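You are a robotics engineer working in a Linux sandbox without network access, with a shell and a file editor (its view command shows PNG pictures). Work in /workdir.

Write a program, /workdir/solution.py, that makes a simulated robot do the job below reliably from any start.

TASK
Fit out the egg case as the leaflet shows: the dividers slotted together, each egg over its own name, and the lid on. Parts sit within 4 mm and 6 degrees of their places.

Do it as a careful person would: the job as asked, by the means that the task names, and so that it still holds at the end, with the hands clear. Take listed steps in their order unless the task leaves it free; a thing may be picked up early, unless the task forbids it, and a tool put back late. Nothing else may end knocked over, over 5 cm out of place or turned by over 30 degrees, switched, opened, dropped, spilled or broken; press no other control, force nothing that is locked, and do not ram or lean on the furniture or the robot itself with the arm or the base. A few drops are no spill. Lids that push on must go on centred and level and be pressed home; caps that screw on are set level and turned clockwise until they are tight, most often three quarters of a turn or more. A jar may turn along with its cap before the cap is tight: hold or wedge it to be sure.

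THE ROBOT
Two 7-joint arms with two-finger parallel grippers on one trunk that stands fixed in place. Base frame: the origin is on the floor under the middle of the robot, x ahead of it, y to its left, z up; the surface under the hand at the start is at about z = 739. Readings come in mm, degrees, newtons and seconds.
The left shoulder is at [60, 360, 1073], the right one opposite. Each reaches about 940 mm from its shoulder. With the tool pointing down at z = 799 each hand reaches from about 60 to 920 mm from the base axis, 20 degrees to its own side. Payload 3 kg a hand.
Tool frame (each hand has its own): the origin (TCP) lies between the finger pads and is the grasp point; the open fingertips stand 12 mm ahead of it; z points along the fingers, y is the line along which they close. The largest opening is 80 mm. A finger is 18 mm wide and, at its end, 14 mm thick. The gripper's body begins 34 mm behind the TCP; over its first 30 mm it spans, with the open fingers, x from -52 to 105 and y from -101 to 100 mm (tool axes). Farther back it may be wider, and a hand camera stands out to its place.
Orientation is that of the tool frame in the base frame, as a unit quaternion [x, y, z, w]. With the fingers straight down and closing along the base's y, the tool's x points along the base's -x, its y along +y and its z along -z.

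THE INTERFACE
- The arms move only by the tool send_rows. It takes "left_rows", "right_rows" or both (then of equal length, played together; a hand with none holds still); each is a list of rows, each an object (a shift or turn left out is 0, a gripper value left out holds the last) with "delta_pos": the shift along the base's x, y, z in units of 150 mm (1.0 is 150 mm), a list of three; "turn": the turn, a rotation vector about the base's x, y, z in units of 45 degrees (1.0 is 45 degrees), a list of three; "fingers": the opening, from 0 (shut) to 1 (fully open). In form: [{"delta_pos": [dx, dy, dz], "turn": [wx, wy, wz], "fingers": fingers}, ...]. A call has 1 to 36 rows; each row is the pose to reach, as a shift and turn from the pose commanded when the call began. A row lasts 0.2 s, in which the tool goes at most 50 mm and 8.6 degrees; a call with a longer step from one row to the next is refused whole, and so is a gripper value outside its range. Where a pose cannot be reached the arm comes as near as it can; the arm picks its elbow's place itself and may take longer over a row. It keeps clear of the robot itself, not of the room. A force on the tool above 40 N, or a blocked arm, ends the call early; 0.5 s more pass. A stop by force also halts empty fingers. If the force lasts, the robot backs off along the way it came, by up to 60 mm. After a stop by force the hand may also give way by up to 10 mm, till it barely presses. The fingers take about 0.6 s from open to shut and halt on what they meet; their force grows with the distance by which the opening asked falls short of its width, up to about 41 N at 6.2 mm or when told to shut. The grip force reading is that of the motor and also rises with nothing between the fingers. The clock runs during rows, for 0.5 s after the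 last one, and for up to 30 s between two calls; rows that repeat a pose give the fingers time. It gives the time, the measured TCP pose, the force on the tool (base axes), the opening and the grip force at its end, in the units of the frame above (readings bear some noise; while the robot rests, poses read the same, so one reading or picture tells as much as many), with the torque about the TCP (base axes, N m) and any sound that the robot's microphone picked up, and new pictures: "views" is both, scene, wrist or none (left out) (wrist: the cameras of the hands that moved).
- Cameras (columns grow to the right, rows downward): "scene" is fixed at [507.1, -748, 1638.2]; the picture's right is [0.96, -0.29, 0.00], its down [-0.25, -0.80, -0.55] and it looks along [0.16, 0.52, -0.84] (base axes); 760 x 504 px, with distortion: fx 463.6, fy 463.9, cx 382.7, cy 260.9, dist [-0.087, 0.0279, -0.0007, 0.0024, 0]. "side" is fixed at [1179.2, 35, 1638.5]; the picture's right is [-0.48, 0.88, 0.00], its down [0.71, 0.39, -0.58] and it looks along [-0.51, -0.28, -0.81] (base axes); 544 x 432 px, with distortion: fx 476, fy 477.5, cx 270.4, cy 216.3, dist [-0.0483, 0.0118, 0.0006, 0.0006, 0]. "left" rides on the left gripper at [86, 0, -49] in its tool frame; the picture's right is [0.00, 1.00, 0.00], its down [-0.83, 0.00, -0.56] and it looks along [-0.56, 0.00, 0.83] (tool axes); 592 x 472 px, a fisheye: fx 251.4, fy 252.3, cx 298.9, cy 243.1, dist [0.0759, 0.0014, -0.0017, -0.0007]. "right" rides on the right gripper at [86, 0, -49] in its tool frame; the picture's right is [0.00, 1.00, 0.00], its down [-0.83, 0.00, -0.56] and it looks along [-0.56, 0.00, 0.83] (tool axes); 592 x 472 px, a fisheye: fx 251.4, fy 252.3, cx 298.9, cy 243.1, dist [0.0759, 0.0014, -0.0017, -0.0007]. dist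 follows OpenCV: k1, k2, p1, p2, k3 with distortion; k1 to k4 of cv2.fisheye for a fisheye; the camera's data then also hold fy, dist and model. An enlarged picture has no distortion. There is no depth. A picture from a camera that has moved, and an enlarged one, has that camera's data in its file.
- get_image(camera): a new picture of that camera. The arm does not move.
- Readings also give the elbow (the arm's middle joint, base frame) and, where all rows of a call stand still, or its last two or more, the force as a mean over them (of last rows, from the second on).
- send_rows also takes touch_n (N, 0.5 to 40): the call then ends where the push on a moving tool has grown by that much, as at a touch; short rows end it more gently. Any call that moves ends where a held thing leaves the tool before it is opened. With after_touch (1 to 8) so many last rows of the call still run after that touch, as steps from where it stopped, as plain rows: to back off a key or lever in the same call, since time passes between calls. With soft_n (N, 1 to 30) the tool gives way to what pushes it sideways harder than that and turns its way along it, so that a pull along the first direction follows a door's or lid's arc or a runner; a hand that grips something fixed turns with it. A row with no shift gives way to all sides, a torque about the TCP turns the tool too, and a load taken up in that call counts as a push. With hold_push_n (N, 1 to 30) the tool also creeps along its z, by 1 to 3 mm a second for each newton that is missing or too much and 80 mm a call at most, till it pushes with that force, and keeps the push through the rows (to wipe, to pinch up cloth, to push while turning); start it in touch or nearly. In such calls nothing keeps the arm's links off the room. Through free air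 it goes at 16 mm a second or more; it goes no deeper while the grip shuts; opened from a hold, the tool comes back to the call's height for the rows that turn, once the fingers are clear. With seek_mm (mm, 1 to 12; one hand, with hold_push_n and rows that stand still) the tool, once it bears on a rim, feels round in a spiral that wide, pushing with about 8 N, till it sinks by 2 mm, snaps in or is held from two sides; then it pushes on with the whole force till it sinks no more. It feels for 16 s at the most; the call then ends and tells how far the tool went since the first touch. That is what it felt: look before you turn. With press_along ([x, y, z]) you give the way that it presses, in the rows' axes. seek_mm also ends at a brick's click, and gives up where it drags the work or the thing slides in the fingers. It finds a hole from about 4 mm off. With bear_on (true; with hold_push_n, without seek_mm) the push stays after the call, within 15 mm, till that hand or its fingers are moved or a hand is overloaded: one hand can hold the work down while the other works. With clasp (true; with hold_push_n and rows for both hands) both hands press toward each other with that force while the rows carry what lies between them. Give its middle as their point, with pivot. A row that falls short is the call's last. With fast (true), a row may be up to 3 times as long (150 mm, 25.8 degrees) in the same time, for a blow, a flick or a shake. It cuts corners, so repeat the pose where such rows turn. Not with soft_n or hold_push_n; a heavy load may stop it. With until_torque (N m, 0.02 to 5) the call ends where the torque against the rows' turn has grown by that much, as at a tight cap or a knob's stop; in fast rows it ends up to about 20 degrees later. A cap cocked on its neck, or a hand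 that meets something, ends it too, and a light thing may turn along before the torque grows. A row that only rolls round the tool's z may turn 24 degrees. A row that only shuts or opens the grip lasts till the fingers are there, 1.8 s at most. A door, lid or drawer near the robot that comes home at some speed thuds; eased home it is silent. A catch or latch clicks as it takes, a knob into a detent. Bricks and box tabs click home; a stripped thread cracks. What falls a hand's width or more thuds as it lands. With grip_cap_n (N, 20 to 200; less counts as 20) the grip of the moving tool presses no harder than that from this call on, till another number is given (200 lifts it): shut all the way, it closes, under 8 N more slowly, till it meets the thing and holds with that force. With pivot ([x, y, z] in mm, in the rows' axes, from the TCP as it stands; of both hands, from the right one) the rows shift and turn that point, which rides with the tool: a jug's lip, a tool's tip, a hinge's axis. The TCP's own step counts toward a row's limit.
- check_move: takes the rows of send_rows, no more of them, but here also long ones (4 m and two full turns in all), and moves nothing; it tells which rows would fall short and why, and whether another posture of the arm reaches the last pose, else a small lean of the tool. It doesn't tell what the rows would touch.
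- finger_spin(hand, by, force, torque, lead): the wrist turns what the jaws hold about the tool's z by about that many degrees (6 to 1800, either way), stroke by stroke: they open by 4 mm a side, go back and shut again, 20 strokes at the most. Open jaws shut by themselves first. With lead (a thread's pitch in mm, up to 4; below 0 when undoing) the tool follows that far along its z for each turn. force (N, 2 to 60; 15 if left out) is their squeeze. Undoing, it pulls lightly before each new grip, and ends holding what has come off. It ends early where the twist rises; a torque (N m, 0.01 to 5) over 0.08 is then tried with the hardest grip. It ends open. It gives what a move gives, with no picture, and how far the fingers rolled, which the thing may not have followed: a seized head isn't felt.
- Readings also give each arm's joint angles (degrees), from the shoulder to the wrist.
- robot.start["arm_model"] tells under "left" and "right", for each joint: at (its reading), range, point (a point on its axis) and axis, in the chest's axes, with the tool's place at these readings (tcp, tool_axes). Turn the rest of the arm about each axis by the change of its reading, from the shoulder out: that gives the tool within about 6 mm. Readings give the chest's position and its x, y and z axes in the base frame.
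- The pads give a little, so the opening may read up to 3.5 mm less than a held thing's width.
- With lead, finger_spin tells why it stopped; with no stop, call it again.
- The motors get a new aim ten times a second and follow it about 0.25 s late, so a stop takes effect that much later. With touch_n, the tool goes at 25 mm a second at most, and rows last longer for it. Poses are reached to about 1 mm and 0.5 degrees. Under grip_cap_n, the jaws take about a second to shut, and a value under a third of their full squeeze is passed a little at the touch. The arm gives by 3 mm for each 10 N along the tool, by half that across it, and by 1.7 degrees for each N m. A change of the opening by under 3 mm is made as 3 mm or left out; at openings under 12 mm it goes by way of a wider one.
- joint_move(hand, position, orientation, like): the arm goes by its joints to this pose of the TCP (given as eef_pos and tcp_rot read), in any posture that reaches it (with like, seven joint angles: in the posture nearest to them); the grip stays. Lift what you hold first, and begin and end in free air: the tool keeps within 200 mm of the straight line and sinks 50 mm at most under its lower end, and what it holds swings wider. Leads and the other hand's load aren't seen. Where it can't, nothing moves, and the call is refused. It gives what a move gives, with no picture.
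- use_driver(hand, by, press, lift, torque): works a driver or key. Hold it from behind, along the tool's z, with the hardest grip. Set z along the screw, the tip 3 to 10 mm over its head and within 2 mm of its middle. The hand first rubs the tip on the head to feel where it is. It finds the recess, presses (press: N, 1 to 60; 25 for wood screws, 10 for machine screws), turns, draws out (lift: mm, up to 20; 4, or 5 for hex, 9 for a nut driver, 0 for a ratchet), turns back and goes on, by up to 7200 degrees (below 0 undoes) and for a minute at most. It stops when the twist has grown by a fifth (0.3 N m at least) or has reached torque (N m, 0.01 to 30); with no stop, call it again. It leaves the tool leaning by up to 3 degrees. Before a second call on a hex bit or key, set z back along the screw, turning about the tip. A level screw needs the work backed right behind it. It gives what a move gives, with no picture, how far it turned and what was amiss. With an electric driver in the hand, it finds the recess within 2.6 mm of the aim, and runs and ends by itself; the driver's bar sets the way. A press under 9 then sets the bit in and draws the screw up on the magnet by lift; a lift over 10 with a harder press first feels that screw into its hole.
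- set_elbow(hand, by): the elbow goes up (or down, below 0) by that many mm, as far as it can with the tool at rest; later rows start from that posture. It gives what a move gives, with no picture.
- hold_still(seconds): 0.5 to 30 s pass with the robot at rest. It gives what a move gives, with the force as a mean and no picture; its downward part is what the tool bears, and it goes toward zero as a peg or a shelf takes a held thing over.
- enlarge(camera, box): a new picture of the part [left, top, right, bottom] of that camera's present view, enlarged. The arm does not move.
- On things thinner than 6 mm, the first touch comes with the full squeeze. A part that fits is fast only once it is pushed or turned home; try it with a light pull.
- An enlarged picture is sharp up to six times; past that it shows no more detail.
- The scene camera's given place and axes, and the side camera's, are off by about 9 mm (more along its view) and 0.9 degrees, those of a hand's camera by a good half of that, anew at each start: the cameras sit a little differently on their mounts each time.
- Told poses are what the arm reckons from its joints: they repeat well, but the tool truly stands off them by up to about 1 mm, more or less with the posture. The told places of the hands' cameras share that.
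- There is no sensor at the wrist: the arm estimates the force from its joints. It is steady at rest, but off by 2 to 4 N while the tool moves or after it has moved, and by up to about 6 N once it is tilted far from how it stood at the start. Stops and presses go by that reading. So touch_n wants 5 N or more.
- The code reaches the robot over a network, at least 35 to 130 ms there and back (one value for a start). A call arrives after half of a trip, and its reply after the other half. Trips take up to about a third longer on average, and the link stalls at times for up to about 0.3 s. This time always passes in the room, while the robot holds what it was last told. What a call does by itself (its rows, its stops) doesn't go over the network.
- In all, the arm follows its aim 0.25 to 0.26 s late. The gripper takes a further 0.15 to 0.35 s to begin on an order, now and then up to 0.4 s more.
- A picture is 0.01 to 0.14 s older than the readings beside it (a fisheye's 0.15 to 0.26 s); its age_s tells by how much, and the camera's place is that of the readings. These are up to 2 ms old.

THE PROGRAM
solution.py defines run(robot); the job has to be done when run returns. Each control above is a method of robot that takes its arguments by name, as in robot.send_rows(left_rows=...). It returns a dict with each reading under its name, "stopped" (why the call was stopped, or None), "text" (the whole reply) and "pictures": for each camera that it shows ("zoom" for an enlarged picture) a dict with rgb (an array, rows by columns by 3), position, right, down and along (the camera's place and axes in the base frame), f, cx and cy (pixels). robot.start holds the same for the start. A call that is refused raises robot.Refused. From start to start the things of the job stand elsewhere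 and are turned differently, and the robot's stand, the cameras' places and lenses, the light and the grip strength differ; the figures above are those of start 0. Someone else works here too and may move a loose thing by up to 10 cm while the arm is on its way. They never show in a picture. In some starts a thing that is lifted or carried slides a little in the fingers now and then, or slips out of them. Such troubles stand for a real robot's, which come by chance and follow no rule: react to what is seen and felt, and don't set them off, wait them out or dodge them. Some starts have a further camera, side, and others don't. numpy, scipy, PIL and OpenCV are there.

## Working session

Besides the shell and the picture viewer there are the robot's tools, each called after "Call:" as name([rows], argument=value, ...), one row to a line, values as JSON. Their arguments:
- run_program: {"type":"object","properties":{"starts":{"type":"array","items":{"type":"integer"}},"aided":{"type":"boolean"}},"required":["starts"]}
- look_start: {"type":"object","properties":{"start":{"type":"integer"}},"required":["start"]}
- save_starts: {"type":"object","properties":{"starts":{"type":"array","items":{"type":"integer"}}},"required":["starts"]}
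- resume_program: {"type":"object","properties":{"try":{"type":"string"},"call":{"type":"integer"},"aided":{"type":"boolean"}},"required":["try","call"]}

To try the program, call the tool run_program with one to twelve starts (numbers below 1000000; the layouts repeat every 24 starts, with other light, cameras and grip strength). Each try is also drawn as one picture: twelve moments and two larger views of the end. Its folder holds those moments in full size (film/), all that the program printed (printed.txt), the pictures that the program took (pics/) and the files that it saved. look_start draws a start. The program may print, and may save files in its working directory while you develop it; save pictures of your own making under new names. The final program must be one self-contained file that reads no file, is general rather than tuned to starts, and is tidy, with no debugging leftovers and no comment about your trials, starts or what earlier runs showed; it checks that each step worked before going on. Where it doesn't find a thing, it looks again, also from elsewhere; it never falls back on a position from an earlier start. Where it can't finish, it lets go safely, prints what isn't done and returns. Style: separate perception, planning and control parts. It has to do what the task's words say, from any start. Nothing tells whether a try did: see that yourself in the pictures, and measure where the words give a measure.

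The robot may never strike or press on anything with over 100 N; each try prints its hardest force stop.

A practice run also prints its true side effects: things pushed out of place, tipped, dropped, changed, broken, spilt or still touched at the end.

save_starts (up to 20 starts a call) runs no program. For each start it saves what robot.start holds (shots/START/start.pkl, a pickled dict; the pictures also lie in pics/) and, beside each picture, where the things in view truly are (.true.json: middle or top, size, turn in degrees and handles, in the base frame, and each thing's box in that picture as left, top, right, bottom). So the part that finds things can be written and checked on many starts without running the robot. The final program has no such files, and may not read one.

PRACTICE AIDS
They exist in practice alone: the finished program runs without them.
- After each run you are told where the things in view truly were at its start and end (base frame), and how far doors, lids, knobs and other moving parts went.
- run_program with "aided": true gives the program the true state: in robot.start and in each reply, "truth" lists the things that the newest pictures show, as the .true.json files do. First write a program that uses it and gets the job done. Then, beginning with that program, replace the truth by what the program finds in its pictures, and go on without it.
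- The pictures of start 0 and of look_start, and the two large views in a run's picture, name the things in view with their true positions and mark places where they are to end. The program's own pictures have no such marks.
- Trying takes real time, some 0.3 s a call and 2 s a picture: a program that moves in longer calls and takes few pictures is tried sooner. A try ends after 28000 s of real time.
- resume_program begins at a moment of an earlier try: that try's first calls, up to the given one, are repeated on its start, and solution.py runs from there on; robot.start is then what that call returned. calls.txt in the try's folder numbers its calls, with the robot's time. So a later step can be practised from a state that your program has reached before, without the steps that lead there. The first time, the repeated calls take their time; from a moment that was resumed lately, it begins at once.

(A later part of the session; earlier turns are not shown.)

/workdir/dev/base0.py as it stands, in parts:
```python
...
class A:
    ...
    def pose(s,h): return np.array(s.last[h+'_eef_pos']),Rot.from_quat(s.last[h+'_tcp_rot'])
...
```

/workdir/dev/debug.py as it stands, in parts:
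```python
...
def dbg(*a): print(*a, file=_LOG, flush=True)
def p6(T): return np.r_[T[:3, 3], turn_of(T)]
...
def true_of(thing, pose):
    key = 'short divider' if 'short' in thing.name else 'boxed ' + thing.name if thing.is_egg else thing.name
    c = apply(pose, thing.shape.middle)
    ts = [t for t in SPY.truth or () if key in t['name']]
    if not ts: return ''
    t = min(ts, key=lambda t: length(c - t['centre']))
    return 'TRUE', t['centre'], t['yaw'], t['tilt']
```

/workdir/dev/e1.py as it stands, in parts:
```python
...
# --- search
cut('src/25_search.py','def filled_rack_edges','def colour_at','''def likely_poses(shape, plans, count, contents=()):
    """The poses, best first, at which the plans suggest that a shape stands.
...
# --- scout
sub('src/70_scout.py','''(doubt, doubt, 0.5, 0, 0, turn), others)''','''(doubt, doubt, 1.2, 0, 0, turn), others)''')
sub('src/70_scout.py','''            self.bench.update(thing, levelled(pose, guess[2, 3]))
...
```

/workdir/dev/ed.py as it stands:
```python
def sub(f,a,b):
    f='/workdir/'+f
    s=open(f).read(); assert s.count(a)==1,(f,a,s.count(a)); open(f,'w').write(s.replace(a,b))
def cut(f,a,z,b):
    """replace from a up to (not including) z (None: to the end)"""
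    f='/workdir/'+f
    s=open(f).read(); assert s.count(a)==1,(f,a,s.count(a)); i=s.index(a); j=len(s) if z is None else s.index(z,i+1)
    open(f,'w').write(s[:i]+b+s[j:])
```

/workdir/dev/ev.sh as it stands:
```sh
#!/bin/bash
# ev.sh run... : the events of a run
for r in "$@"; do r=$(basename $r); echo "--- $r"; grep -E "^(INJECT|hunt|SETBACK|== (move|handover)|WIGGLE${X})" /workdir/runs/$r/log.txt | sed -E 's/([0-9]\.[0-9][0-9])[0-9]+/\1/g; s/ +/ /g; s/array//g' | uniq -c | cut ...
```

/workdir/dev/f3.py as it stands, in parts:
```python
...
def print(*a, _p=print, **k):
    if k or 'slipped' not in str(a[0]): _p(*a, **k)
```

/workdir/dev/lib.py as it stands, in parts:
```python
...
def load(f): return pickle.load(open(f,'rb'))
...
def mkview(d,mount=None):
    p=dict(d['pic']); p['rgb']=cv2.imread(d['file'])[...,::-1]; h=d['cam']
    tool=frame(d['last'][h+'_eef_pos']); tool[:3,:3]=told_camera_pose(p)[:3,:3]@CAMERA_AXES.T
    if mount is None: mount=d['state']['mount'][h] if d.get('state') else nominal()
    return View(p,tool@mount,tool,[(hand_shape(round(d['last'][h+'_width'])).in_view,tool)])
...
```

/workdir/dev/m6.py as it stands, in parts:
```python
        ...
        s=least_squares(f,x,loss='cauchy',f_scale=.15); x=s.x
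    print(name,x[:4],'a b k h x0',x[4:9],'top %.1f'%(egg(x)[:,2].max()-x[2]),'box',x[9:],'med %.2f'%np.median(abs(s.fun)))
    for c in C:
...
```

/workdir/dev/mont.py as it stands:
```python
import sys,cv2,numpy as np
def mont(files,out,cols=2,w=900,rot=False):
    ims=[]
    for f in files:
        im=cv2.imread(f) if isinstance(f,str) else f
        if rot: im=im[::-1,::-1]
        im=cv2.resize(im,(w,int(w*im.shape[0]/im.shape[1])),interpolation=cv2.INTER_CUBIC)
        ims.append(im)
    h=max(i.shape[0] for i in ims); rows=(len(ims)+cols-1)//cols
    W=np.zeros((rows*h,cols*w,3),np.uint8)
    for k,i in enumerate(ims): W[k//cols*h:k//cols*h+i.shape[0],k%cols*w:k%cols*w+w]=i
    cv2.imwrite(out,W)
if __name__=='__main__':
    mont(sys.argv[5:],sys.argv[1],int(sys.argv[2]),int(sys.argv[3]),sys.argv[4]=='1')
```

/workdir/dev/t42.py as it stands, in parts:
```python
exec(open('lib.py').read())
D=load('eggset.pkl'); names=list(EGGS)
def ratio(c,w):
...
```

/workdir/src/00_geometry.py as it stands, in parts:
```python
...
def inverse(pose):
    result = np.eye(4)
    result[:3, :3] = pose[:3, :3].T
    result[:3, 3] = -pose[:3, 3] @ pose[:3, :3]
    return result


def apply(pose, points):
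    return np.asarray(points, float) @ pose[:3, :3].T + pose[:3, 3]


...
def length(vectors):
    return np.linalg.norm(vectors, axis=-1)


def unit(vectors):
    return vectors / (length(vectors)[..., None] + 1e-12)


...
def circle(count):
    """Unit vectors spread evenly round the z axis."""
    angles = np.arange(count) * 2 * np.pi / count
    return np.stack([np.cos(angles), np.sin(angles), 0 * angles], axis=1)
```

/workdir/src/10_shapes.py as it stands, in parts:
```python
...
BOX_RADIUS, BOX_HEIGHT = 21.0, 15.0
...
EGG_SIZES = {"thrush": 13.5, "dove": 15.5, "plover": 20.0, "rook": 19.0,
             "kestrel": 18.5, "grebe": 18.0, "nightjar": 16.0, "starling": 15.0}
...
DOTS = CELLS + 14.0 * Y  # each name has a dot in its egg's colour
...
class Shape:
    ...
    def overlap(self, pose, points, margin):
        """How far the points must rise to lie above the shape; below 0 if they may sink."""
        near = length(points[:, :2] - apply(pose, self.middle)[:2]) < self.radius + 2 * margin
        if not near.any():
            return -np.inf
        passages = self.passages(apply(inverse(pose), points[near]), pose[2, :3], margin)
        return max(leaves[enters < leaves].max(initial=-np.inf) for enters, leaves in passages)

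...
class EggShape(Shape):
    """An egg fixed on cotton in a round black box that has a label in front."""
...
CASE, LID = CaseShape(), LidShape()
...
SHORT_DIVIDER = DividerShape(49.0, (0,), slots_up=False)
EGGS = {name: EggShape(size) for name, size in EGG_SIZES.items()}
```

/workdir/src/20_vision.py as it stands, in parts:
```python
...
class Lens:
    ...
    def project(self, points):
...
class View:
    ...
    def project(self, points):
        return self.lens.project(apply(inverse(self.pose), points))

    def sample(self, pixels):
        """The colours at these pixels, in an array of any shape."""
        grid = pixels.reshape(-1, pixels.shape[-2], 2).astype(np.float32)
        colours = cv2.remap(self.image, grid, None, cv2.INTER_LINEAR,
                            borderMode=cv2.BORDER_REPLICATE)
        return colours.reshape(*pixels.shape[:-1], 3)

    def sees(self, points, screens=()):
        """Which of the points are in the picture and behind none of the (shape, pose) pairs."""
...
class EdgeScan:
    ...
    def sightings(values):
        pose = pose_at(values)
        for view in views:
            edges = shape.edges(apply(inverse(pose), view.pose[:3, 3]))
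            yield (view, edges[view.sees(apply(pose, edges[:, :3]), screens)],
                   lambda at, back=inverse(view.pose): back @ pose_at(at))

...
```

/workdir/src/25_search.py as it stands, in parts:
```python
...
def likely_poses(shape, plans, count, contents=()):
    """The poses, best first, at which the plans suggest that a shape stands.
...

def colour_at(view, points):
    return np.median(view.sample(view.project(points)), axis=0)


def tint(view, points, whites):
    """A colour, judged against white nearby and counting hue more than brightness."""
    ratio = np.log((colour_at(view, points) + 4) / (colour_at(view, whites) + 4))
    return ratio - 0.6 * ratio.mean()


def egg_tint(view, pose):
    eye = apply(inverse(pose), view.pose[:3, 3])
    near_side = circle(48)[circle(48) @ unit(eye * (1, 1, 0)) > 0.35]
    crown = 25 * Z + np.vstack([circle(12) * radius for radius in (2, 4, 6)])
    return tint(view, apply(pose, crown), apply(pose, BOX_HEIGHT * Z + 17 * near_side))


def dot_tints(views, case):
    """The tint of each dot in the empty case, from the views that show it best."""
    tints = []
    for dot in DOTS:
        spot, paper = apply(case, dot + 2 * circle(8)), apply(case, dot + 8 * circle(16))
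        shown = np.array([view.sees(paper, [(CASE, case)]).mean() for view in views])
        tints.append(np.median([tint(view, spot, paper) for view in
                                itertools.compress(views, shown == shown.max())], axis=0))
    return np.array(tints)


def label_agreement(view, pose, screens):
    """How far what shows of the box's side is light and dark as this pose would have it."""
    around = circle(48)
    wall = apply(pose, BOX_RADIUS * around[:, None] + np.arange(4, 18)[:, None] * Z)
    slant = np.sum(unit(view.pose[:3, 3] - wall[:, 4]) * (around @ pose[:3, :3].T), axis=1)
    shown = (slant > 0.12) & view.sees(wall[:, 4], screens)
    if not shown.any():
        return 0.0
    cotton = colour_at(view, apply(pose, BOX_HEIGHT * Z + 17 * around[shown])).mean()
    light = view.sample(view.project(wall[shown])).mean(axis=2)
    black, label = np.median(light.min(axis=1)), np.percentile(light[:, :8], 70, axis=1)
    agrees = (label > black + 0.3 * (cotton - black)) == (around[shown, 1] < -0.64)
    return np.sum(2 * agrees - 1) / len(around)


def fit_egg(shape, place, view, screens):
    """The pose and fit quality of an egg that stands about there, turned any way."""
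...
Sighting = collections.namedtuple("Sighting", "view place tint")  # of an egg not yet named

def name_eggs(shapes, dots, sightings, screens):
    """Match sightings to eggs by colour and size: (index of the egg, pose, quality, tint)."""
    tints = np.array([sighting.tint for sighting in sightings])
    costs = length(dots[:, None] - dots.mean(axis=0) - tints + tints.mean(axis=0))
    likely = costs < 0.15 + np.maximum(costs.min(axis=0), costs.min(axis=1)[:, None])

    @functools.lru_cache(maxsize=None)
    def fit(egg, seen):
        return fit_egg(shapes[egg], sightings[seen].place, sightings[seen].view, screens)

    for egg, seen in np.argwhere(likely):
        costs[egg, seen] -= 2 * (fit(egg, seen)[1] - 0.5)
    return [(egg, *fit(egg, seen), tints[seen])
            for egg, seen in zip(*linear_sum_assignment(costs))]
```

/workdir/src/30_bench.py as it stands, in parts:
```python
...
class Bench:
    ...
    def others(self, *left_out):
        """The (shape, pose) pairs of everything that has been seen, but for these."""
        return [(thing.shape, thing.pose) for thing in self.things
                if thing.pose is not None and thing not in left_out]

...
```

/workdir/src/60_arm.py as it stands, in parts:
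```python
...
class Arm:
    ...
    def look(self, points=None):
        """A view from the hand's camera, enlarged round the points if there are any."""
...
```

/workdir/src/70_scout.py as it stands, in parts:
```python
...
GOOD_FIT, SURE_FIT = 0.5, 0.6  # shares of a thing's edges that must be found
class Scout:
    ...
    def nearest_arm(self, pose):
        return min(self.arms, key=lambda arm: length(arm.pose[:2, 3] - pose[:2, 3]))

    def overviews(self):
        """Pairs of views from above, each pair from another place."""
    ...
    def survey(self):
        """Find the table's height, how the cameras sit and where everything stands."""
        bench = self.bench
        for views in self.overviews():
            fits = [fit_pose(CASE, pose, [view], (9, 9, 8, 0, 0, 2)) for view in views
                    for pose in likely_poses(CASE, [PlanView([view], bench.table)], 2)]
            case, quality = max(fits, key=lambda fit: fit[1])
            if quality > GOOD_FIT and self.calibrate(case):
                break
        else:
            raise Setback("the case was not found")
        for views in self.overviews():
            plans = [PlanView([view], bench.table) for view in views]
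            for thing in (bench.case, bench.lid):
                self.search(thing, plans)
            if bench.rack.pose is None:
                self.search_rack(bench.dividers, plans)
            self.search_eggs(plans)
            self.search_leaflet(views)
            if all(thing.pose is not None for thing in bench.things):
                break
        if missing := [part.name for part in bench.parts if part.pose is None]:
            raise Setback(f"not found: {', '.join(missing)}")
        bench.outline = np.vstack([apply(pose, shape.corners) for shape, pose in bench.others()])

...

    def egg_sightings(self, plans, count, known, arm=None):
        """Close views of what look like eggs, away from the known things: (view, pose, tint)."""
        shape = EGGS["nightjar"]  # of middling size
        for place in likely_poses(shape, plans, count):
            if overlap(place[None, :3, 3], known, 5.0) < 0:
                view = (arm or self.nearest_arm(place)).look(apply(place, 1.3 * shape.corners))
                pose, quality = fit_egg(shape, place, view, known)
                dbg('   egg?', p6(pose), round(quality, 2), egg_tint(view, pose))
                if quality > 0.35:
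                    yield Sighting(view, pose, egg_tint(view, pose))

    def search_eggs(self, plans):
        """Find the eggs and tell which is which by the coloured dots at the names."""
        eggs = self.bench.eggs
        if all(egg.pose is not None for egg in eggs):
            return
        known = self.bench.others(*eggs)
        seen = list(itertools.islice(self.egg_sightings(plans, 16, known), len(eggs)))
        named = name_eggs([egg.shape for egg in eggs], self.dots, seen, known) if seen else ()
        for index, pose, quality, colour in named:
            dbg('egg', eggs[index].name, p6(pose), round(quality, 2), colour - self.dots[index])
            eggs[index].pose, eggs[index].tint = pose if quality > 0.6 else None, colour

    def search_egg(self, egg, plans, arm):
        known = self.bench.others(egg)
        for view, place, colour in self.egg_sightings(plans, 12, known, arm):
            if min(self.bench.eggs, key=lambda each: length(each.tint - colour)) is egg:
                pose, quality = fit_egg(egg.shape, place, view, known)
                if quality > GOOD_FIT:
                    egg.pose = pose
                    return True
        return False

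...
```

```bash
cd /workdir/dev && cat > t43.py <<'E'
exec(open('lib.py').read())
import os
names=list(EGGS)
if not os.path.exists('eggraw.pkl'):
    D=load('eggset.pkl')
    def ratio(c,w): return np.log((c+4)/(w+4))
    def white(view,P,share=0.3):
        w=view.sample(view.project(P)); w=w[w.min(axis=1)>=np.quantile(w.min(axis=1),1-share)]; return np.median(w,axis=0)
    def egg_new(view,pose):
        eye = apply(inverse(pose), view.pose[:3, 3])
        near = circle(48)[circle(48) @ unit(eye * (1, 1, 0)) > 0]
        crown = 25 * Z + np.vstack([circle(12) * radius for radius in (2, 4, 6)])
        return ratio(colour_at(view,apply(pose,crown)),white(view,apply(pose,BOX_HEIGHT*Z+np.vstack([r*near for r in (16,18)]))))
    def dots_new(views,case):
        out=[];al=[]
        for dot in DOTS:
            spot, paper = apply(case, dot + 2 * circle(8)), apply(case, dot + 8 * circle(16))
            shown = np.array([view.sees(paper + 1.5*Z, [(CASE, case)]).mean() for view in views])
            al.append([ratio(colour_at(view, spot), white(view,paper)) for view in itertools.compress(views, shown == shown.max())])
            out.append(np.median(al[-1], axis=0))
        return np.array(out),al
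    G=[]
    for r,d in D.items():
        st=d['st']; vs=[mkview(c,st['mount'][c['cam']]) for c in d['cal']]
        dn,al=dots_new(vs,st['things']['case'][0])
        for g in d['groups']:
            G.append((r,dn,np.array([egg_new(mkview(v),p) for v,p,n in g]),[names.index(n) for v,p,n in g],al))
    pickle.dump(G,open('eggraw.pkl','wb'))
G=load('eggraw.pkl')
A=np.array([g[1] for g in G]); dev=length(A-np.median(A,0))
for i in np.argsort(-dev[:,4])[:4]: print(G[i][0],np.array(G[i][4][4]).tolist().__repr__()[:0],np.array(G[i][4][4]))
def rep(r,k,wb,s):
    b=r.mean(-1,keepdims=True); c=r-b
    return wb*b+(c if k is None else s*c/(length(c)[...,None]+k))
for k,wb,s,centre in [(None,.4,1,1),(0.3,.4,.8,1),(0.15,.4,.6,1),(0.15,.3,.6,1),(0.15,.2,.6,1),(0.08,.3,.5,1),(0.15,.3,.6,0),(0.15,.2,.6,0),(0.3,.2,.8,0),(0.15,.15,.6,0)]:
    M=[]
    for r,dn,t,idx,_ in G:
        dn,t=rep(dn,k,wb,s),rep(t,k,wb,s)
        c=length(dn[:,None]-t-centre*(dn.mean(0)-t.mean(0))); base=c[idx,range(len(idx))].sum(); alt=[]
        for j,i in enumerate(idx):
            c2=c.copy(); c2[i,j]=9; a,b=linear_sum_assignment(c2); alt.append(c2[a,b].sum()-base)
        M.append((min(alt),r[4:],len(idx),names[idx[int(np.argmin(alt))]]))
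    M=sorted(M); u={}
    for m in M: u.setdefault((m[1],m[3]),m)
    print(k,wb,s,centre,'med %.2f'%np.median([m[0] for m in M]),' '.join('%.2f %s/%d %s;'%m for m in list(u.values())[:5]))
E
python3 t43.py
```

```text
014_start8  [[-0.21 -0.79 -1.12]
 [-0.25 -1.07 -1.9 ]
 [-0.29 -1.11 -2.05]]
015_start8  [[-0.24 -0.83 -1.13]
 [-0.25 -1.06 -1.91]
 [-0.27 -1.06 -1.86]]
012_start8  [[-0.24 -0.84 -1.13]
 [-0.26 -1.06 -1.86]
 [-0.26 -1.07 -1.91]]
016_start17  [[-0.33 -1.12 -1.68]
 [-0.27 -1.05 -1.66]
 [-0.28 -1.13 -1.88]]
None 0.4 1 1 med 0.17 0.06 start117/8 starling; 0.06 start12/8 thrush; 0.06 start1/8 nightjar; 0.07 start8/8 thrush; 0.08 start15/8 starling;
0.3 0.4 0.8 1 med 0.20 0.03 start1/8 nightjar; 0.06 start120/7 plover; 0.08 start117/8 starling; 0.09 start96/6 nightjar; 0.09 start0/7 plover;
0.15 0.4 0.6 1 med 0.18 0.03 start1/8 nightjar; 0.04 start120/7 plover; 0.06 start96/6 rook; 0.07 start0/6 rook; 0.07 start0/7 plover;
0.15 0.3 0.6 1 med 0.18 -0.03 start96/6 rook; -0.00 start1/8 nightjar; 0.04 start0/6 rook; 0.06 start120/7 plover; 0.08 start117/8 starling;
0.15 0.2 0.6 1 med 0.14 -0.14 start96/6 rook; -0.06 start0/6 rook; -0.05 start1/8 nightjar; 0.04 start121/8 nightjar; 0.08 start120/7 nightjar;
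0.08 0.3 0.5 1 med 0.17 -0.05 start96/6 rook; -0.00 start0/6 rook; 0.00 start1/8 nightjar; 0.05 start120/7 plover; 0.07 start117/8 plover;
0.15 0.3 0.6 0 med 0.09 -0.27 start96/6 nightjar; -0.12 start0/6 nightjar; -0.05 start16/7 nightjar; -0.05 start120/7 nightjar; 0.02 start1/8 nightjar;
0.15 0.2 0.6 0 med 0.06 -0.27 start96/6 nightjar; -0.13 start0/6 nightjar; -0.06 start120/7 nightjar; -0.05 start16/7 nightjar; -0.04 start1/8 nightjar;
0.3 0.2 0.8 0 med 0.06 -0.25 start96/6 nightjar; -0.15 start0/6 nightjar; -0.06 start120/7 nightjar; -0.05 start16/7 nightjar; -0.04 start1/8 nightjar;
0.15 0.15 0.6 0 med 0.04 -0.27 start96/6 rook; -0.14 start0/6 nightjar; -0.07 start1/8 nightjar; -0.07 start120/7 nightjar; -0.05 start16/7 nightjar;
```

```bash
cd /workdir/dev && python3 - <<'E'
from ed import *
cut('src/25_search.py','def colour_at(view, points):','def label_agreement','''def colour_at(view, points):
    return np.median(view.sample(view.project(points)), axis=0)


def tint(view, points, surround):
    """A colour, judged against the whitest of its surround; hue counts more than brightness."""
    whiteness = view.sample(view.project(surround)).min(axis=1)
    white = colour_at(view, surround[whiteness >= np.quantile(whiteness, 0.7)])
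    ratio = np.log((colour_at(view, points) + 4) / (white + 4))
    return ratio - 0.6 * ratio.mean()


def egg_tint(view, pose):
    eye = apply(inverse(pose), view.pose[:3, 3])
    near_side = circle(48)[circle(48) @ eye >= 0]
    crown = 25 * Z + np.vstack([circle(12) * radius for radius in (2, 4, 6)])
    cotton = BOX_HEIGHT * Z + np.vstack([near_side * radius for radius in (16, 18)])
    return tint(view, apply(pose, crown), apply(pose, cotton))


def dot_tints(views, case):
    """The tint of each dot in the empty case, from the views that show it best."""
    tints = []
    for dot in DOTS:
        spot, paper = apply(case, dot + 2 * circle(8)), apply(case, dot + 8 * circle(16))
        shown = np.array([view.sees(paper + 1.5 * Z, [(CASE, case)]).mean() for view in views])
        tints.append(np.median([tint(view, spot, paper) for view in
                                itertools.compress(views, shown == shown.max())], axis=0))
    return np.array(tints)


''')
cut('src/25_search.py','def name_eggs(',None,'''def name_eggs(shapes, dots, sightings, screens):
    """Each egg's sighting, told by colour and size, with its pose and the quality of the fit."""
    tints = np.array([sighting.tint for sighting in sightings])
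    costs = length(dots[:, None] - dots.mean(axis=0) - tints + tints.mean(axis=0))
    likely = costs < 0.25 + np.maximum(costs.min(axis=0), costs.min(axis=1)[:, None])

    @functools.lru_cache(maxsize=None)
    def fit(egg, seen):
        return fit_egg(shapes[egg], sightings[seen].place, sightings[seen].view, screens)

    for egg, seen in np.argwhere(likely):
        costs[egg, seen] -= 2 * (fit(egg, seen)[1] - 0.5)
    return [(sightings[seen], *fit(egg, seen)) for egg, seen in zip(*linear_sum_assignment(costs))]
''')
cut('src/70_scout.py','    def egg_sightings(','    def search_egg(self, egg','''    def egg_sightings(self, plans, count, known, arm=None):
        """Close views of what look like eggs, away from the known things."""
        for place in likely_poses(ANY_EGG, plans, count):
            if overlap(place[None, :3, 3], known, 5.0) < 0:
                view = (arm or self.nearest_arm(place)).look(apply(place, 1.3 * ANY_EGG.corners))
                pose, quality = fit_egg(ANY_EGG, place, view, known)
                dbg('   egg?', p6(pose), round(quality, 2), egg_tint(view, pose))
                if quality > 0.35:
                    yield Sighting(view, pose, egg_tint(view, pose))

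    def search_eggs(self, plans, seen):
        """Add to the eggs seen so far; with all seen, name them by the dots in the case."""
        eggs = self.bench.eggs
        known = self.bench.others(*eggs)
        taken = known + [(ANY_EGG, sighting.place) for sighting in seen]
        seen += itertools.islice(self.egg_sightings(plans, 16, taken), len(eggs) - len(seen))
        if len(seen) < len(eggs):
            return
        named = name_eggs([egg.shape for egg in eggs], self.dots, seen, known)
        for egg, (sighting, pose, quality) in zip(eggs, named):
            dbg('egg', egg.name, p6(pose), round(quality, 2), true_of(egg, pose))
            egg.pose, egg.tint = pose, sighting.tint
            if quality < SURE_FIT:
                egg.pose = None
                seen.remove(sighting)

''')
sub('src/70_scout.py','''            self.search_eggs(plans)
''','''            if len(eggs_seen) < len(bench.eggs):
                self.search_eggs(plans, eggs_seen)
''')
sub('src/70_scout.py','''        bench = self.bench
        for views in self.overviews():
            fits =''','''        bench, eggs_seen = self.bench, []
        for views in self.overviews():
            fits =''')
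sub('src/10_shapes.py','''EGGS = {name: EggShape(size) for name, size in EGG_SIZES.items()}
''','''EGGS = {name: EggShape(size) for name, size in EGG_SIZES.items()}
ANY_EGG = EggShape(17.0)  # of middling size, to search with
''')
E
cd ..; W=200 X='|inspect case|refit|sunk|hold|miss' dev/ev.sh 024_start124 | head -70
```

```text
--- 024_start124
  1 inspect case [ 0.24 -0.32 0.39 0. 0. -0.02] 0.86
  1 == move case right False [ 0. -54.5 53. 0. -0. 180. ] [636.41 -81.55 735.55 -0. -0. -93.54] 9.0 2.72
  1 inspect case [ 0.04 0.83 -0.61 0. 0. 0.07] 0.16
  1 SETBACK the case was not as it had been 
  1 inspect case [ 1.99 -1.1 -0.52 0. 0. -0.35] 0.09
  1 inspect case [0.72 2.46 0.01 0. 0. 0.2 ] 0.12
  1 inspect case [ 0.48 1.78 -0.42 0. 0. -0.33] 0.88
  1 == move case right False [ 52. -54.5 53. 0. -0. 180. ] [629.85 -88. 735.55 -0. -0. -93.33] 9.0 3.76
  1 inspect case [ 0.32 -0.16 -0.15 0. 0. -0.12] 0.84
  1 inspect case [-2.6 -0.09 0.12 0. 0. 0.12] 0.86
  1 == move long divider right True [ 0. 0. 20. 0. -0. 180.] [0. 0. 8. 0. 0. 0.] 4.0 0.0
  1 hold long divider [ 0.09 -0.05 -0.46 -0. -0.42 -0.01] 0.84 [ 1.98 -0.06 -2.15 0. 0.23 -0.01] 0.86
  1 inspect case [ 0.08 0.06 -0.09 0. 0. 0.02] 0.85
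  1 miss [-0.23 -0.34 0.67] [0.55 0.12 0.15]
  1 sunk True -4.23 [ 0.52 -0.44 0. ] [-0.14 0.07 -0.22]
  1 inspect case [ 0.9 -0.02 0.13 0. 0. -0.32] 0.55
  1 refit long divider [ 2.55 0.52 2.64 -0.01 0.24 0.06] 0.63
  1 == move middle short divider right True [ 13.5 0. 20. 0. -0. 180. ] [ 0. 0. 8. 0. 0. -90.] 4.0 1.26
  1 hold middle short divider [ 0.1 -0.01 0.32 -0. -0.02 0. ] 0.90 [-0.04 -0.01 0.44 -0. -0.08 0. ] 0.90
  1 inspect case [-0.5 -0.17 -0.17 0. 0. 0.11] 0.58
  1 miss [ 0.37 -0.48 0.33] [-0.13 0.19 -0.23]
  1 sunk True 12.43 [ 0.17 -0.18 0. ] [-0.19 0.15 -0.14]
  1 WIGGLE
  1 sunk True 12.33 [0.27 0.42 0. ] [0.03 0.03 0.33]
  1 WIGGLE
  1 sunk True 12.13 [0.87 0.52 0. ] [0.15 0.14 0.1 ]
  1 hold middle short divider [ 0.24 0.01 -0.2 0. -1.06 -0. ] 0.93 [ 0.17 0.01 -0.11 -0. -1.15 -0. ] 0.94
  1 inspect case [-0.31 0.74 0.01 0. 0. 0.15] 0.57
  1 miss [-1.82 -0.98 -0.04] [ 0.07 -0.93 -0.03]
  1 sunk True 11.96 [-0.22 0.12 0. ] [-0.01 -0.34 -0.05]
  1 WIGGLE
  1 sunk True 11.86 [0.38 0.52 0. ] [-0.12 -0.11 0.07]
  1 WIGGLE
  1 sunk True 11.66 [0.38 0.52 0. ] [-0.23 -0.1 -0.17]
  1 hold middle short divider [ 0.22 -0.01 -0.16 0. -1.01 0.01] 0.92 [ 0.17 -0.01 -0.09 -0. -1.08 0.01] 0.93
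  1 inspect case [0.04 0.04 0.02 0. 0. 0.05] 0.57
  1 miss [-0.87 0.17 -0.2 ] [ 0.32 -1.08 0.18]
  1 sunk True 12.3 [ 0.63 -0.13 0. ] [-0.03 -0.08 0.11]
  1 WIGGLE
  1 sunk True 11.8 [0.33 0.27 0. ] [-0.02 0.15 -0. ]
  1 WIGGLE
  1 sunk True 11.6 [0.53 0.57 0. ] [-0.03 -0.08 -0.12]
  1 SETBACK the middle short divider would not go in 
  1 inspect case [-1.19 -0. -0.67 0. 0. 0.02] 0.52
  1 == move middle short divider right True [-13.5 0. 20. 0. -0. 180. ] [ 0. 0. 8. 0. 0. -90.] 4.0 1.26
  1 hold middle short divider [-0.04 -0.01 0.1 0. -0.04 -0.22] 0.94 [-0.12 -0.01 0.2 -0.02 -0.14 -0.22] 0.95
  1 inspect case [ 1.05 0.19 0.1 0. 0. -0.04] 0.5
  1 miss [ 0.58 0.79 -1.14] [0.35 0.08 0.39]
  1 sunk True 12.16 [0.48 0.19 0. ] [-0.18 -0. -0.11]
  1 WIGGLE
  1 sunk True 12.06 [ 0.58 -0.31 0. ] [ 0.16 -0.13 0.12]
  1 WIGGLE
  1 sunk True 11.76 [0.78 0.39 0. ] [0.28 0.1 0.12]
  1 hold middle short divider [-0.09 0.01 -0.04 0. 0.25 -0.01] 0.94 [-0.06 0.01 -0.08 0. 0.32 -0.01] 0.94
  1 inspect case [-0.17 0.27 -0.26 0. 0. 0.04] 0.51
  1 miss [-0.81 -0.37 0.26] [-0.26 0.19 0.05]
  1 sunk True 12.26 [0.59 0.33 0. ] [ 0.06 0.12 -0.13]
  1 WIGGLE
  1 sunk True 11.96 [ 0.59 -0.37 0. ] [-0.18 0.02 -0.14]
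  1 WIGGLE
  1 sunk True 11.96 [0.69 0.33 0. ] [-0.06 0.01 -0.02]
  1 hold middle short divider [-0.04 -0.01 -0.03 -0. 0.36 0. ] 0.94 [ 0.01 -0.01 -0.09 -0. 0.44 0. ] 0.94
  1 inspect case [ 0.11 -0.21 -0.01 0. 0. -0.01] 0.51
  1 miss [-0.45 -0.48 -0.66] [-0.05 0.34 -0.05]
  1 sunk True 12.04 [0.05 0.42 0. ] [-0.06 -0.2 -0.01]
  1 WIGGLE
  1 sunk True 11.84 [0.45 0.82 0. ] [-0.05 0.02 0.1 ]
  1 WIGGLE
  1 sunk True 11.34 [0.85 0.52 0. ] [0.18 0.25 0.1 ]
```

```bash
cd /workdir && grep -n "== move long divider" -A40 runs/024_start124/log.txt | cut -c1-210; cat dev/t36.py; grep -h "^sunk" runs/02[34]*/log.txt | awk '{print $3}' | sort -n | awk '{printf "%s ", $1}' | fold -w 200 | head -5;  grep -h "^inspect case" runs/02[34]*/log.txt | awk '{print $NF}' | sort -n | uniq -c | awk '{printf "%s:%s ", $2,$1}'
```

```text
151:== move long divider right True [  0.   0.  20.   0.  -0. 180.] [0. 0. 8. 0. 0. 0.] 4.0 0.0
152-#77 115.6 r 12  [736.2, -328.4, 803.0] F [0.5, 0.9, 1.9] w 11.9 q [-10, 44, 14, 96, -15, 41, -99] 
153-   off [ 0.18  0.47 -0.03] [ 0.28 -0.2   0.13]
154-#78 enlarge {'camera': 'right', 'box': [285, 32, 319, 391]}
155-inspect long divider [-0.05 -0.53 -0.88  0.    0.    0.04] 0.84
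156-#79 117.2 r 4  [735.4, -329.5, 788.9] F [1.4, 0.0, 0.6] w 11.9 q [-10, 45, 14, 95, -15, 40, -99] 
157-   off [-0.11 -0.49  0.24] [ 0.28 -0.2   0.09]
158-#80 119.1 r 7 {'touch_n': 6.0} [735.2, -329.3, 762.9] F [-0.1, 1.3, 1.2] w 11.9 q [-9, 48, 13, 94, -16, 38, -98] 
159-   off [-0.31 -0.29  0.24] [-0.   -0.   -0.01]
160-grasp err [-0.31 -0.29  0.24] [-0.   -0.   -0.01]
161-#81 120.1 r 1  [735.2, -329.3, 762.9] F [-0.2, 1.1, 1.3] w 3.8 q [-9, 48, 13, 94, -16, 38, -98] 
162-#82 121.7 r 5  [735.2, -328.9, 778.0] F [0.2, 1.4, 0.8] w 3.8 q [-10, 47, 14, 95, -16, 39, -98] 
163-   off [-0.31  0.11  0.34] [-0.   -0.   -0.01]
164-#83 125.5 r 16  [630.4, -86.1, 823.9] F [-0.8, 2.1, 0.3] w 3.8 q [11, 35, 14, 108, -13, 38, -52] 
165-   off [-0.21 -0.34  0.  ] [0.08 0.08 0.2 ]
166-#84 enlarge {'camera': 'right', 'box': [278, 19, 324, 441]}
167-hold long divider [ 0.09 -0.05 -0.46 -0.   -0.42 -0.01] 0.84 [ 1.98 -0.06 -2.15  0.    0.23 -0.01] 0.86
168-#85 enlarge {'camera': 'right', 'box': [83, 51, 513, 372]}
169-inspect case [ 0.08  0.06 -0.09  0.    0.    0.02] 0.85
170-miss [-0.23 -0.34  0.67] [0.55 0.12 0.15]
171-#86 133.3 r 34  [630.6, -82.5, 804.2] F [0.4, 1.0, 0.8] w 3.8 q [12, 38, 13, 106, -14, 36, -51] 
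172-   off [-0.18  0.56 -0.03] [-0.15 -0.09  0.19]
173-#87 141.0 r 36 {'touch_n': 10} [631.3, -83.8, 775.6] F [-1.8, 1.8, 0.8] w 3.8 q [14, 41, 11, 105, -14, 34, -51] 
174-   off [-0.45 -0.83 -0.17] [-0.03  0.17  0.11]
175-#88 147.1 r 27 {'touch_n': 10} [631.3, -83.5, 759.0] F [0.0, 1.5, 0.5] w 4.1 q [14, 43, 11, 105, -14, 33, -50] stopped in row 27 (right hand): the force on the tool changed by as much as was asked; the comm
176-sunk True -4.23 [ 0.52 -0.44  0.  ] [-0.14  0.07 -0.22]
177-#89 148.6 r 8 {'touch_n': 12} [631.2, -83.3, 758.3] F [-0.3, 2.1, 1.5] w 4.1 q [14, 43, 11, 105, -14, 33, -50] stopped in row 5 (right hand): the force on the tool changed by as much as was asked; the comma
178-#90 149.8 r 1  [631.2, -83.3, 758.3] F [-0.1, 2.3, 1.2] w 11.0 q [14, 43, 11, 105, -14, 33, -50] 
179-#91 151.7 r 7  [631.0, -83.6, 802.9] F [-0.7, 1.7, -0.5] w 11.0 q [13, 38, 12, 106, -13, 36, -51] 
180-   off [-0.25 -0.3  -0.4 ] [-0.  0. -0.]
181-#92 enlarge {'camera': 'right', 'box': [61, 61, 535, 387]}
182-inspect case [ 0.9  -0.02  0.13  0.    0.   -0.32] 0.55
183-#93 enlarge {'camera': 'right', 'box': [284, 34, 317, 393]}
184-refit long divider [ 2.55  0.52  2.64 -0.01  0.24  0.06] 0.63
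185-== step at call 93
186-== move middle short divider right True [ 13.5   0.   20.    0.   -0.  180. ] [  0.   0.   8.   0.   0. -90.] 4.0 1.265625
187-#94 156.1 r 16  [703.2, -355.4, 805.1] F [-2.2, 2.2, 0.1] w 11.0 q [-14, 39, 15, 104, -15, 37, -100] 
188-   off [ 0.59 -0.2   0.12] [ 0.16  0.03 -0.04]
189-#95 enlarge {'camera': 'right', 'box': [284, 192, 314, 365]}
190-inspect middle short divider [0.93 0.22 0.79 0.   0.   0.03] 0.92
191-#96 157.5 r 4  [703.2, -355.7, 789.6] F [0.1, 1.1, 1.1] w 11.0 q [-13, 41, 14, 104, -16, 36, -100] 
from lib import *
import subprocess
fs=[]
for a in sys.argv[1:]:
    run,n=a.split(':'); d={d['n']:d for d in views(run)}[int(n)]; v=mkview(d); st=d['state']; b=Bench(); by={t.name:t for t in b.things}
    items=[(CASE,st['things']['case'][0])]
    if d['cam'] in st['hold']: nm,h=st['hold'][d['cam']]; items=[(by[nm].shape,v.tool@h)]
    fs.append(f'/tmp/h{len(fs)}.png'); cv2.imwrite(fs[-1],draw(v,items))
subprocess.run(['python3','mont.py','../pics/a.png',str(min(3,len(fs))),'500','0',*fs])
-4.23 -1.13 -0.77 -0.76 -0.38 -0.34 -0.32 -0.32 -0.31 -0.29 -0.25 -0.24 -0.17 -0.17 -0.15 -0.14 -0.14 -0.13 -0.11 -0.1 -0.06 -0.05 -0.04 -0.04 -0.03 -0.02 -0.0 0.01 0.13 0.18 0.18 0.19 0.19 0.21 0.22 
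0.24 0.25 0.25 0.26 0.3 0.32 0.33 0.34 0.36 0.39 0.42 0.42 0.44 0.45 0.45 0.46 0.48 0.51 0.52 0.52 0.53 0.53 0.57 0.59 0.6 0.61 0.62 0.64 0.65 0.65 0.66 0.67 0.69 0.72 0.75 0.8 0.82 0.83 0.83 0.85 0.8
5 0.87 0.88 1.01 1.02 1.11 1.22 1.22 1.7 1.74 1.88 1.96 2.0 2.12 2.39 2.88 2.94 5.24 5.35 5.95 10.72 10.75 10.86 10.92 11.04 11.05 11.14 11.24 11.34 11.39 11.48 11.51 11.51 11.54 11.6 11.66 11.68 11.7
1 11.76 11.76 11.77 11.79 11.8 11.81 11.83 11.84 11.86 11.88 11.93 11.95 11.96 11.96 11.96 11.96 11.97 12.03 12.04 12.05 12.06 12.06 12.11 12.11 12.13 12.15 12.16 12.17 12.26 12.3 12.33 12.39 12.43 12
.49 14.27 15.37 15.57 22.07 26.27 29.97 31.49 33.99 35.49 40.79 44.27 45.44 46.26 46.42 46.48 46.92 47.25 47.29 47.43 47.72 47.72 47.8 48.36 48.92 49.04 0.09:1 0.1:1 0.12:3 0.13:2 0.14:2 0.15:1 0.16:2 0.42:1 0.48:1 0.5:1 0.51:3 0.52:5 0.53:1 0.55:1 0.56:5 0.57:2 0.58:2 0.68:2 0.69:2 0.7:6 0.71:2 0.72:5 0.73:3 0.74:11 0.75:8 0.76:10 0.77:15 0.78:20 0.79:26 0.8:30 0.81:33 0.82:25 0.83:45 0.84:48 0.85:54 0.86:57 0.87:45 0.88:29 0.89:20 0.9:16 0.91:12 0.92:13 0.93:3 0.94:2 
```

```bash
cd /workdir/dev && python3 t36.py 024_start124:92 024_start124:93; cd ..; for k in "lid" "long divider" "[a-z]* short divider" "[a-z]* egg" "rack"; do echo "inspect $k:"; grep -h "^inspect $k" runs/02[234]*/log.txt | awk '{printf "%.2f\n", int($NF*20)/20}' | sort -n | uniq -c | awk '{printf "%s:%s ", $2,$1}'; echo; done;  for k in "lid" "long divider" "[a-z]* short divider" "[a-z]* egg" ; do echo "refit $k:"; grep -h "^refit $k" runs/02[234]*/log.txt | awk '{printf "%.2f\n", int($NF*20)/20}' | sort -n | uniq -c | awk '{printf "%s:%s ", $2,$1}'; echo; done; sed -n 110,210p src/20_vision.py
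```

```text
inspect lid:
0.30:2 0.35:1 0.70:7 0.75:2 0.80:37 0.85:62 0.90:4 
inspect long divider:
0.60:2 0.65:1 0.70:12 0.75:25 0.80:30 0.85:14 0.90:2 
inspect [a-z]* short divider:
0.00:1 0.05:1 0.15:1 0.20:6 0.35:1 0.40:3 0.45:1 0.65:3 0.70:2 0.75:18 0.80:62 0.85:91 0.90:59 0.95:10 
inspect [a-z]* egg:
0.60:1 0.70:19 0.75:111 0.80:268 0.85:179 0.90:14 0.95:3 
inspect rack:

refit lid:
0.75:2 0.80:4 0.85:9 0.90:2 
refit long divider:
0.20:1 0.45:1 0.60:1 0.80:2 0.85:17 0.90:9 
refit [a-z]* short divider:
0.70:1 0.75:3 0.80:1 0.85:4 0.90:12 0.95:67 
refit [a-z]* egg:
0.75:20 0.80:39 0.85:47 0.90:14 0.95:21 
        strip = pixels[:, None] + offsets[..., None] * normals[:, None]
        colours = np.mean([view.sample(strip + share * along[:, None])
                           for share in np.linspace(-1, 1, 7)], axis=0)
        blur = max(0.7, 0.8 / np.median(step))
        change = ndimage.gaussian_filter1d(colours, blur, axis=1, order=1, mode="nearest")
        level = ndimage.gaussian_filter1d(colours.mean(axis=2), 20, axis=1, mode="nearest")
        change *= (np.maximum(3.5 / step[:, None], 2.5 * blur) / (level + 15))[..., None]
        bright = change.mean(axis=2)
        strength = np.hypot(bright, 1.5 * length(change - bright[..., None]))
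        self.strength = np.where(bright * edges[:, 9:] < -0.02, 0.15 * strength, strength)
        self.slopes = slopes / step[:, None]
        per_mm = view.lens.focal[0] / length(apply(pose, points))
        self.noise = np.hypot(0.4, 0.15 * per_mm) / step


def edge_peaks(strength):
    """Worth (0 to 1) and exact place of the local maxima along each profile."""
    left, middle, right = strength[:, :-2], strength[:, 1:-1], strength[:, 2:]
    strongest = ndimage.maximum_filter1d(middle, 15, axis=1)
    peak = (middle >= left) & (middle > right) & (middle > 0.4 * strongest)
    worth = np.where(peak, middle ** 2 / (middle ** 2 + 0.1 ** 2), 0.0)
    worth *= 0.75 + 0.25 * np.minimum(middle / 0.5, 1.0)
    offset = np.where(peak, 0.5 * (left - right) / np.minimum(left - 2 * middle + right, -1e-9), 0)
    return worth, np.arange(middle.shape[1]) - middle.shape[1] // 2 + offset


def best_shift(worth, slopes, noise, spread):
    """The change of the parameters that lays most edges on peaks, by an annealed search."""
    random = np.random.default_rng(0)
    tries = random.normal(size=(1500, len(spread))) * spread
    rows, middle = np.arange(len(worth)), worth.shape[1] // 2
    gaps = np.arange(-12, 13)
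    around = np.lib.stride_tricks.sliding_window_view(np.pad(worth, ((0, 0), (12, 12))), 25, axis=1)
    stiffness = slopes.T @ slopes / len(slopes)
    for width in (5.0, 4.0, 3.0, 2.2, 1.6, 1.2, 0.9, 0.7):
        widths = np.hypot(width, noise)[:, None, None]
        field = (around * np.exp(-0.5 * (gaps / widths) ** 2)).max(axis=2)
        field[:, [0, -1]] = 0
        places = np.clip(np.rint(tries @ slopes.T).astype(int) + middle, 0, 2 * middle)
        scores = field[rows, places].mean(axis=1) - 0.004 * np.sum((tries / spread) ** 2, axis=1)
        best = tries[np.argsort(-scores)[:40]]
        scatter = np.linalg.inv(stiffness * len(spread) / width ** 2 + np.diag(6 / spread ** 2))
        jitter = random.multivariate_normal(0 * spread, scatter, 800)
        tries = np.vstack([best, np.repeat(best, 20, axis=0) + jitter])
    return best[0]


def fit_edges(sightings, spread):
    """Fit parameters, expected within `spread` of zero, to edges in pictures.

    `sightings(values)` lists (view, edges, place). Returns the values and the
    share of the edges that were found where these values put them.
    """
    spread = np.array(spread, float)
    values, quality = np.zeros(len(spread)), 0.0
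    for scale in (1.0, 0.25, 0.05):
        scans = [EdgeScan(view, edges, place, values, spread * scale)
                 for view, edges, place in sightings(values) if len(edges)]
        if sum(len(scan.noise) for scan in scans) < 12:
            return values, 0.0
        worth, places = edge_peaks(np.vstack([scan.strength for scan in scans]))
        slopes = np.vstack([scan.slopes for scan in scans])
        noise = np.concatenate([scan.noise for scan in scans])
        shift = best_shift(worth, slopes, noise, spread * scale) if scale > 0.1 else 0 * spread
        noise, rows = np.hypot(noise, 0.4), np.arange(len(worth))
        for _ in range(6):
            misses = (places - (slopes @ shift)[:, None]) / noise[:, None]
            support = worth * np.exp(-misses ** 2 / 8)
            chosen = support.argmax(axis=1)
            weighted = slopes.T * support[rows, chosen] / noise ** 2
            shift = np.linalg.solve(weighted @ slopes + np.diag(4 / spread ** 2),
                                    weighted @ places[rows, chosen] - 4 * values / spread ** 2)
        values, quality = values + shift, support[rows, chosen].mean()
    return values, quality


def fit_pose(shape, guess, views, spread, screens=(), axes=None):
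    """The pose near the guess at which the shape fits the views, and the fit's quality.

    `spread` gives the doubt in x, y, z and in the turns about them, in the frame
    `axes` (by default that of the guess); 0 holds that part of the pose.
    """
    axes = guess if axes is None else axes
    spread = np.array(spread, float)
    free, rest = np.eye(6)[spread > 0], inverse(axes) @ guess

    def pose_at(values):
        change = values @ free
        return axes @ frame(change[:3], change[3:]) @ rest

    def sightings(values):
        pose = pose_at(values)
        for view in views:
            edges = shape.edges(apply(inverse(pose), view.pose[:3, 3]))
            yield (view, edges[view.sees(apply(pose, edges[:, :3]), screens)],
                   lambda at, back=inverse(view.pose): back @ pose_at(at))

    values, quality = fit_edges(sightings, spread[spread > 0])
    return pose_at(values), quality
```

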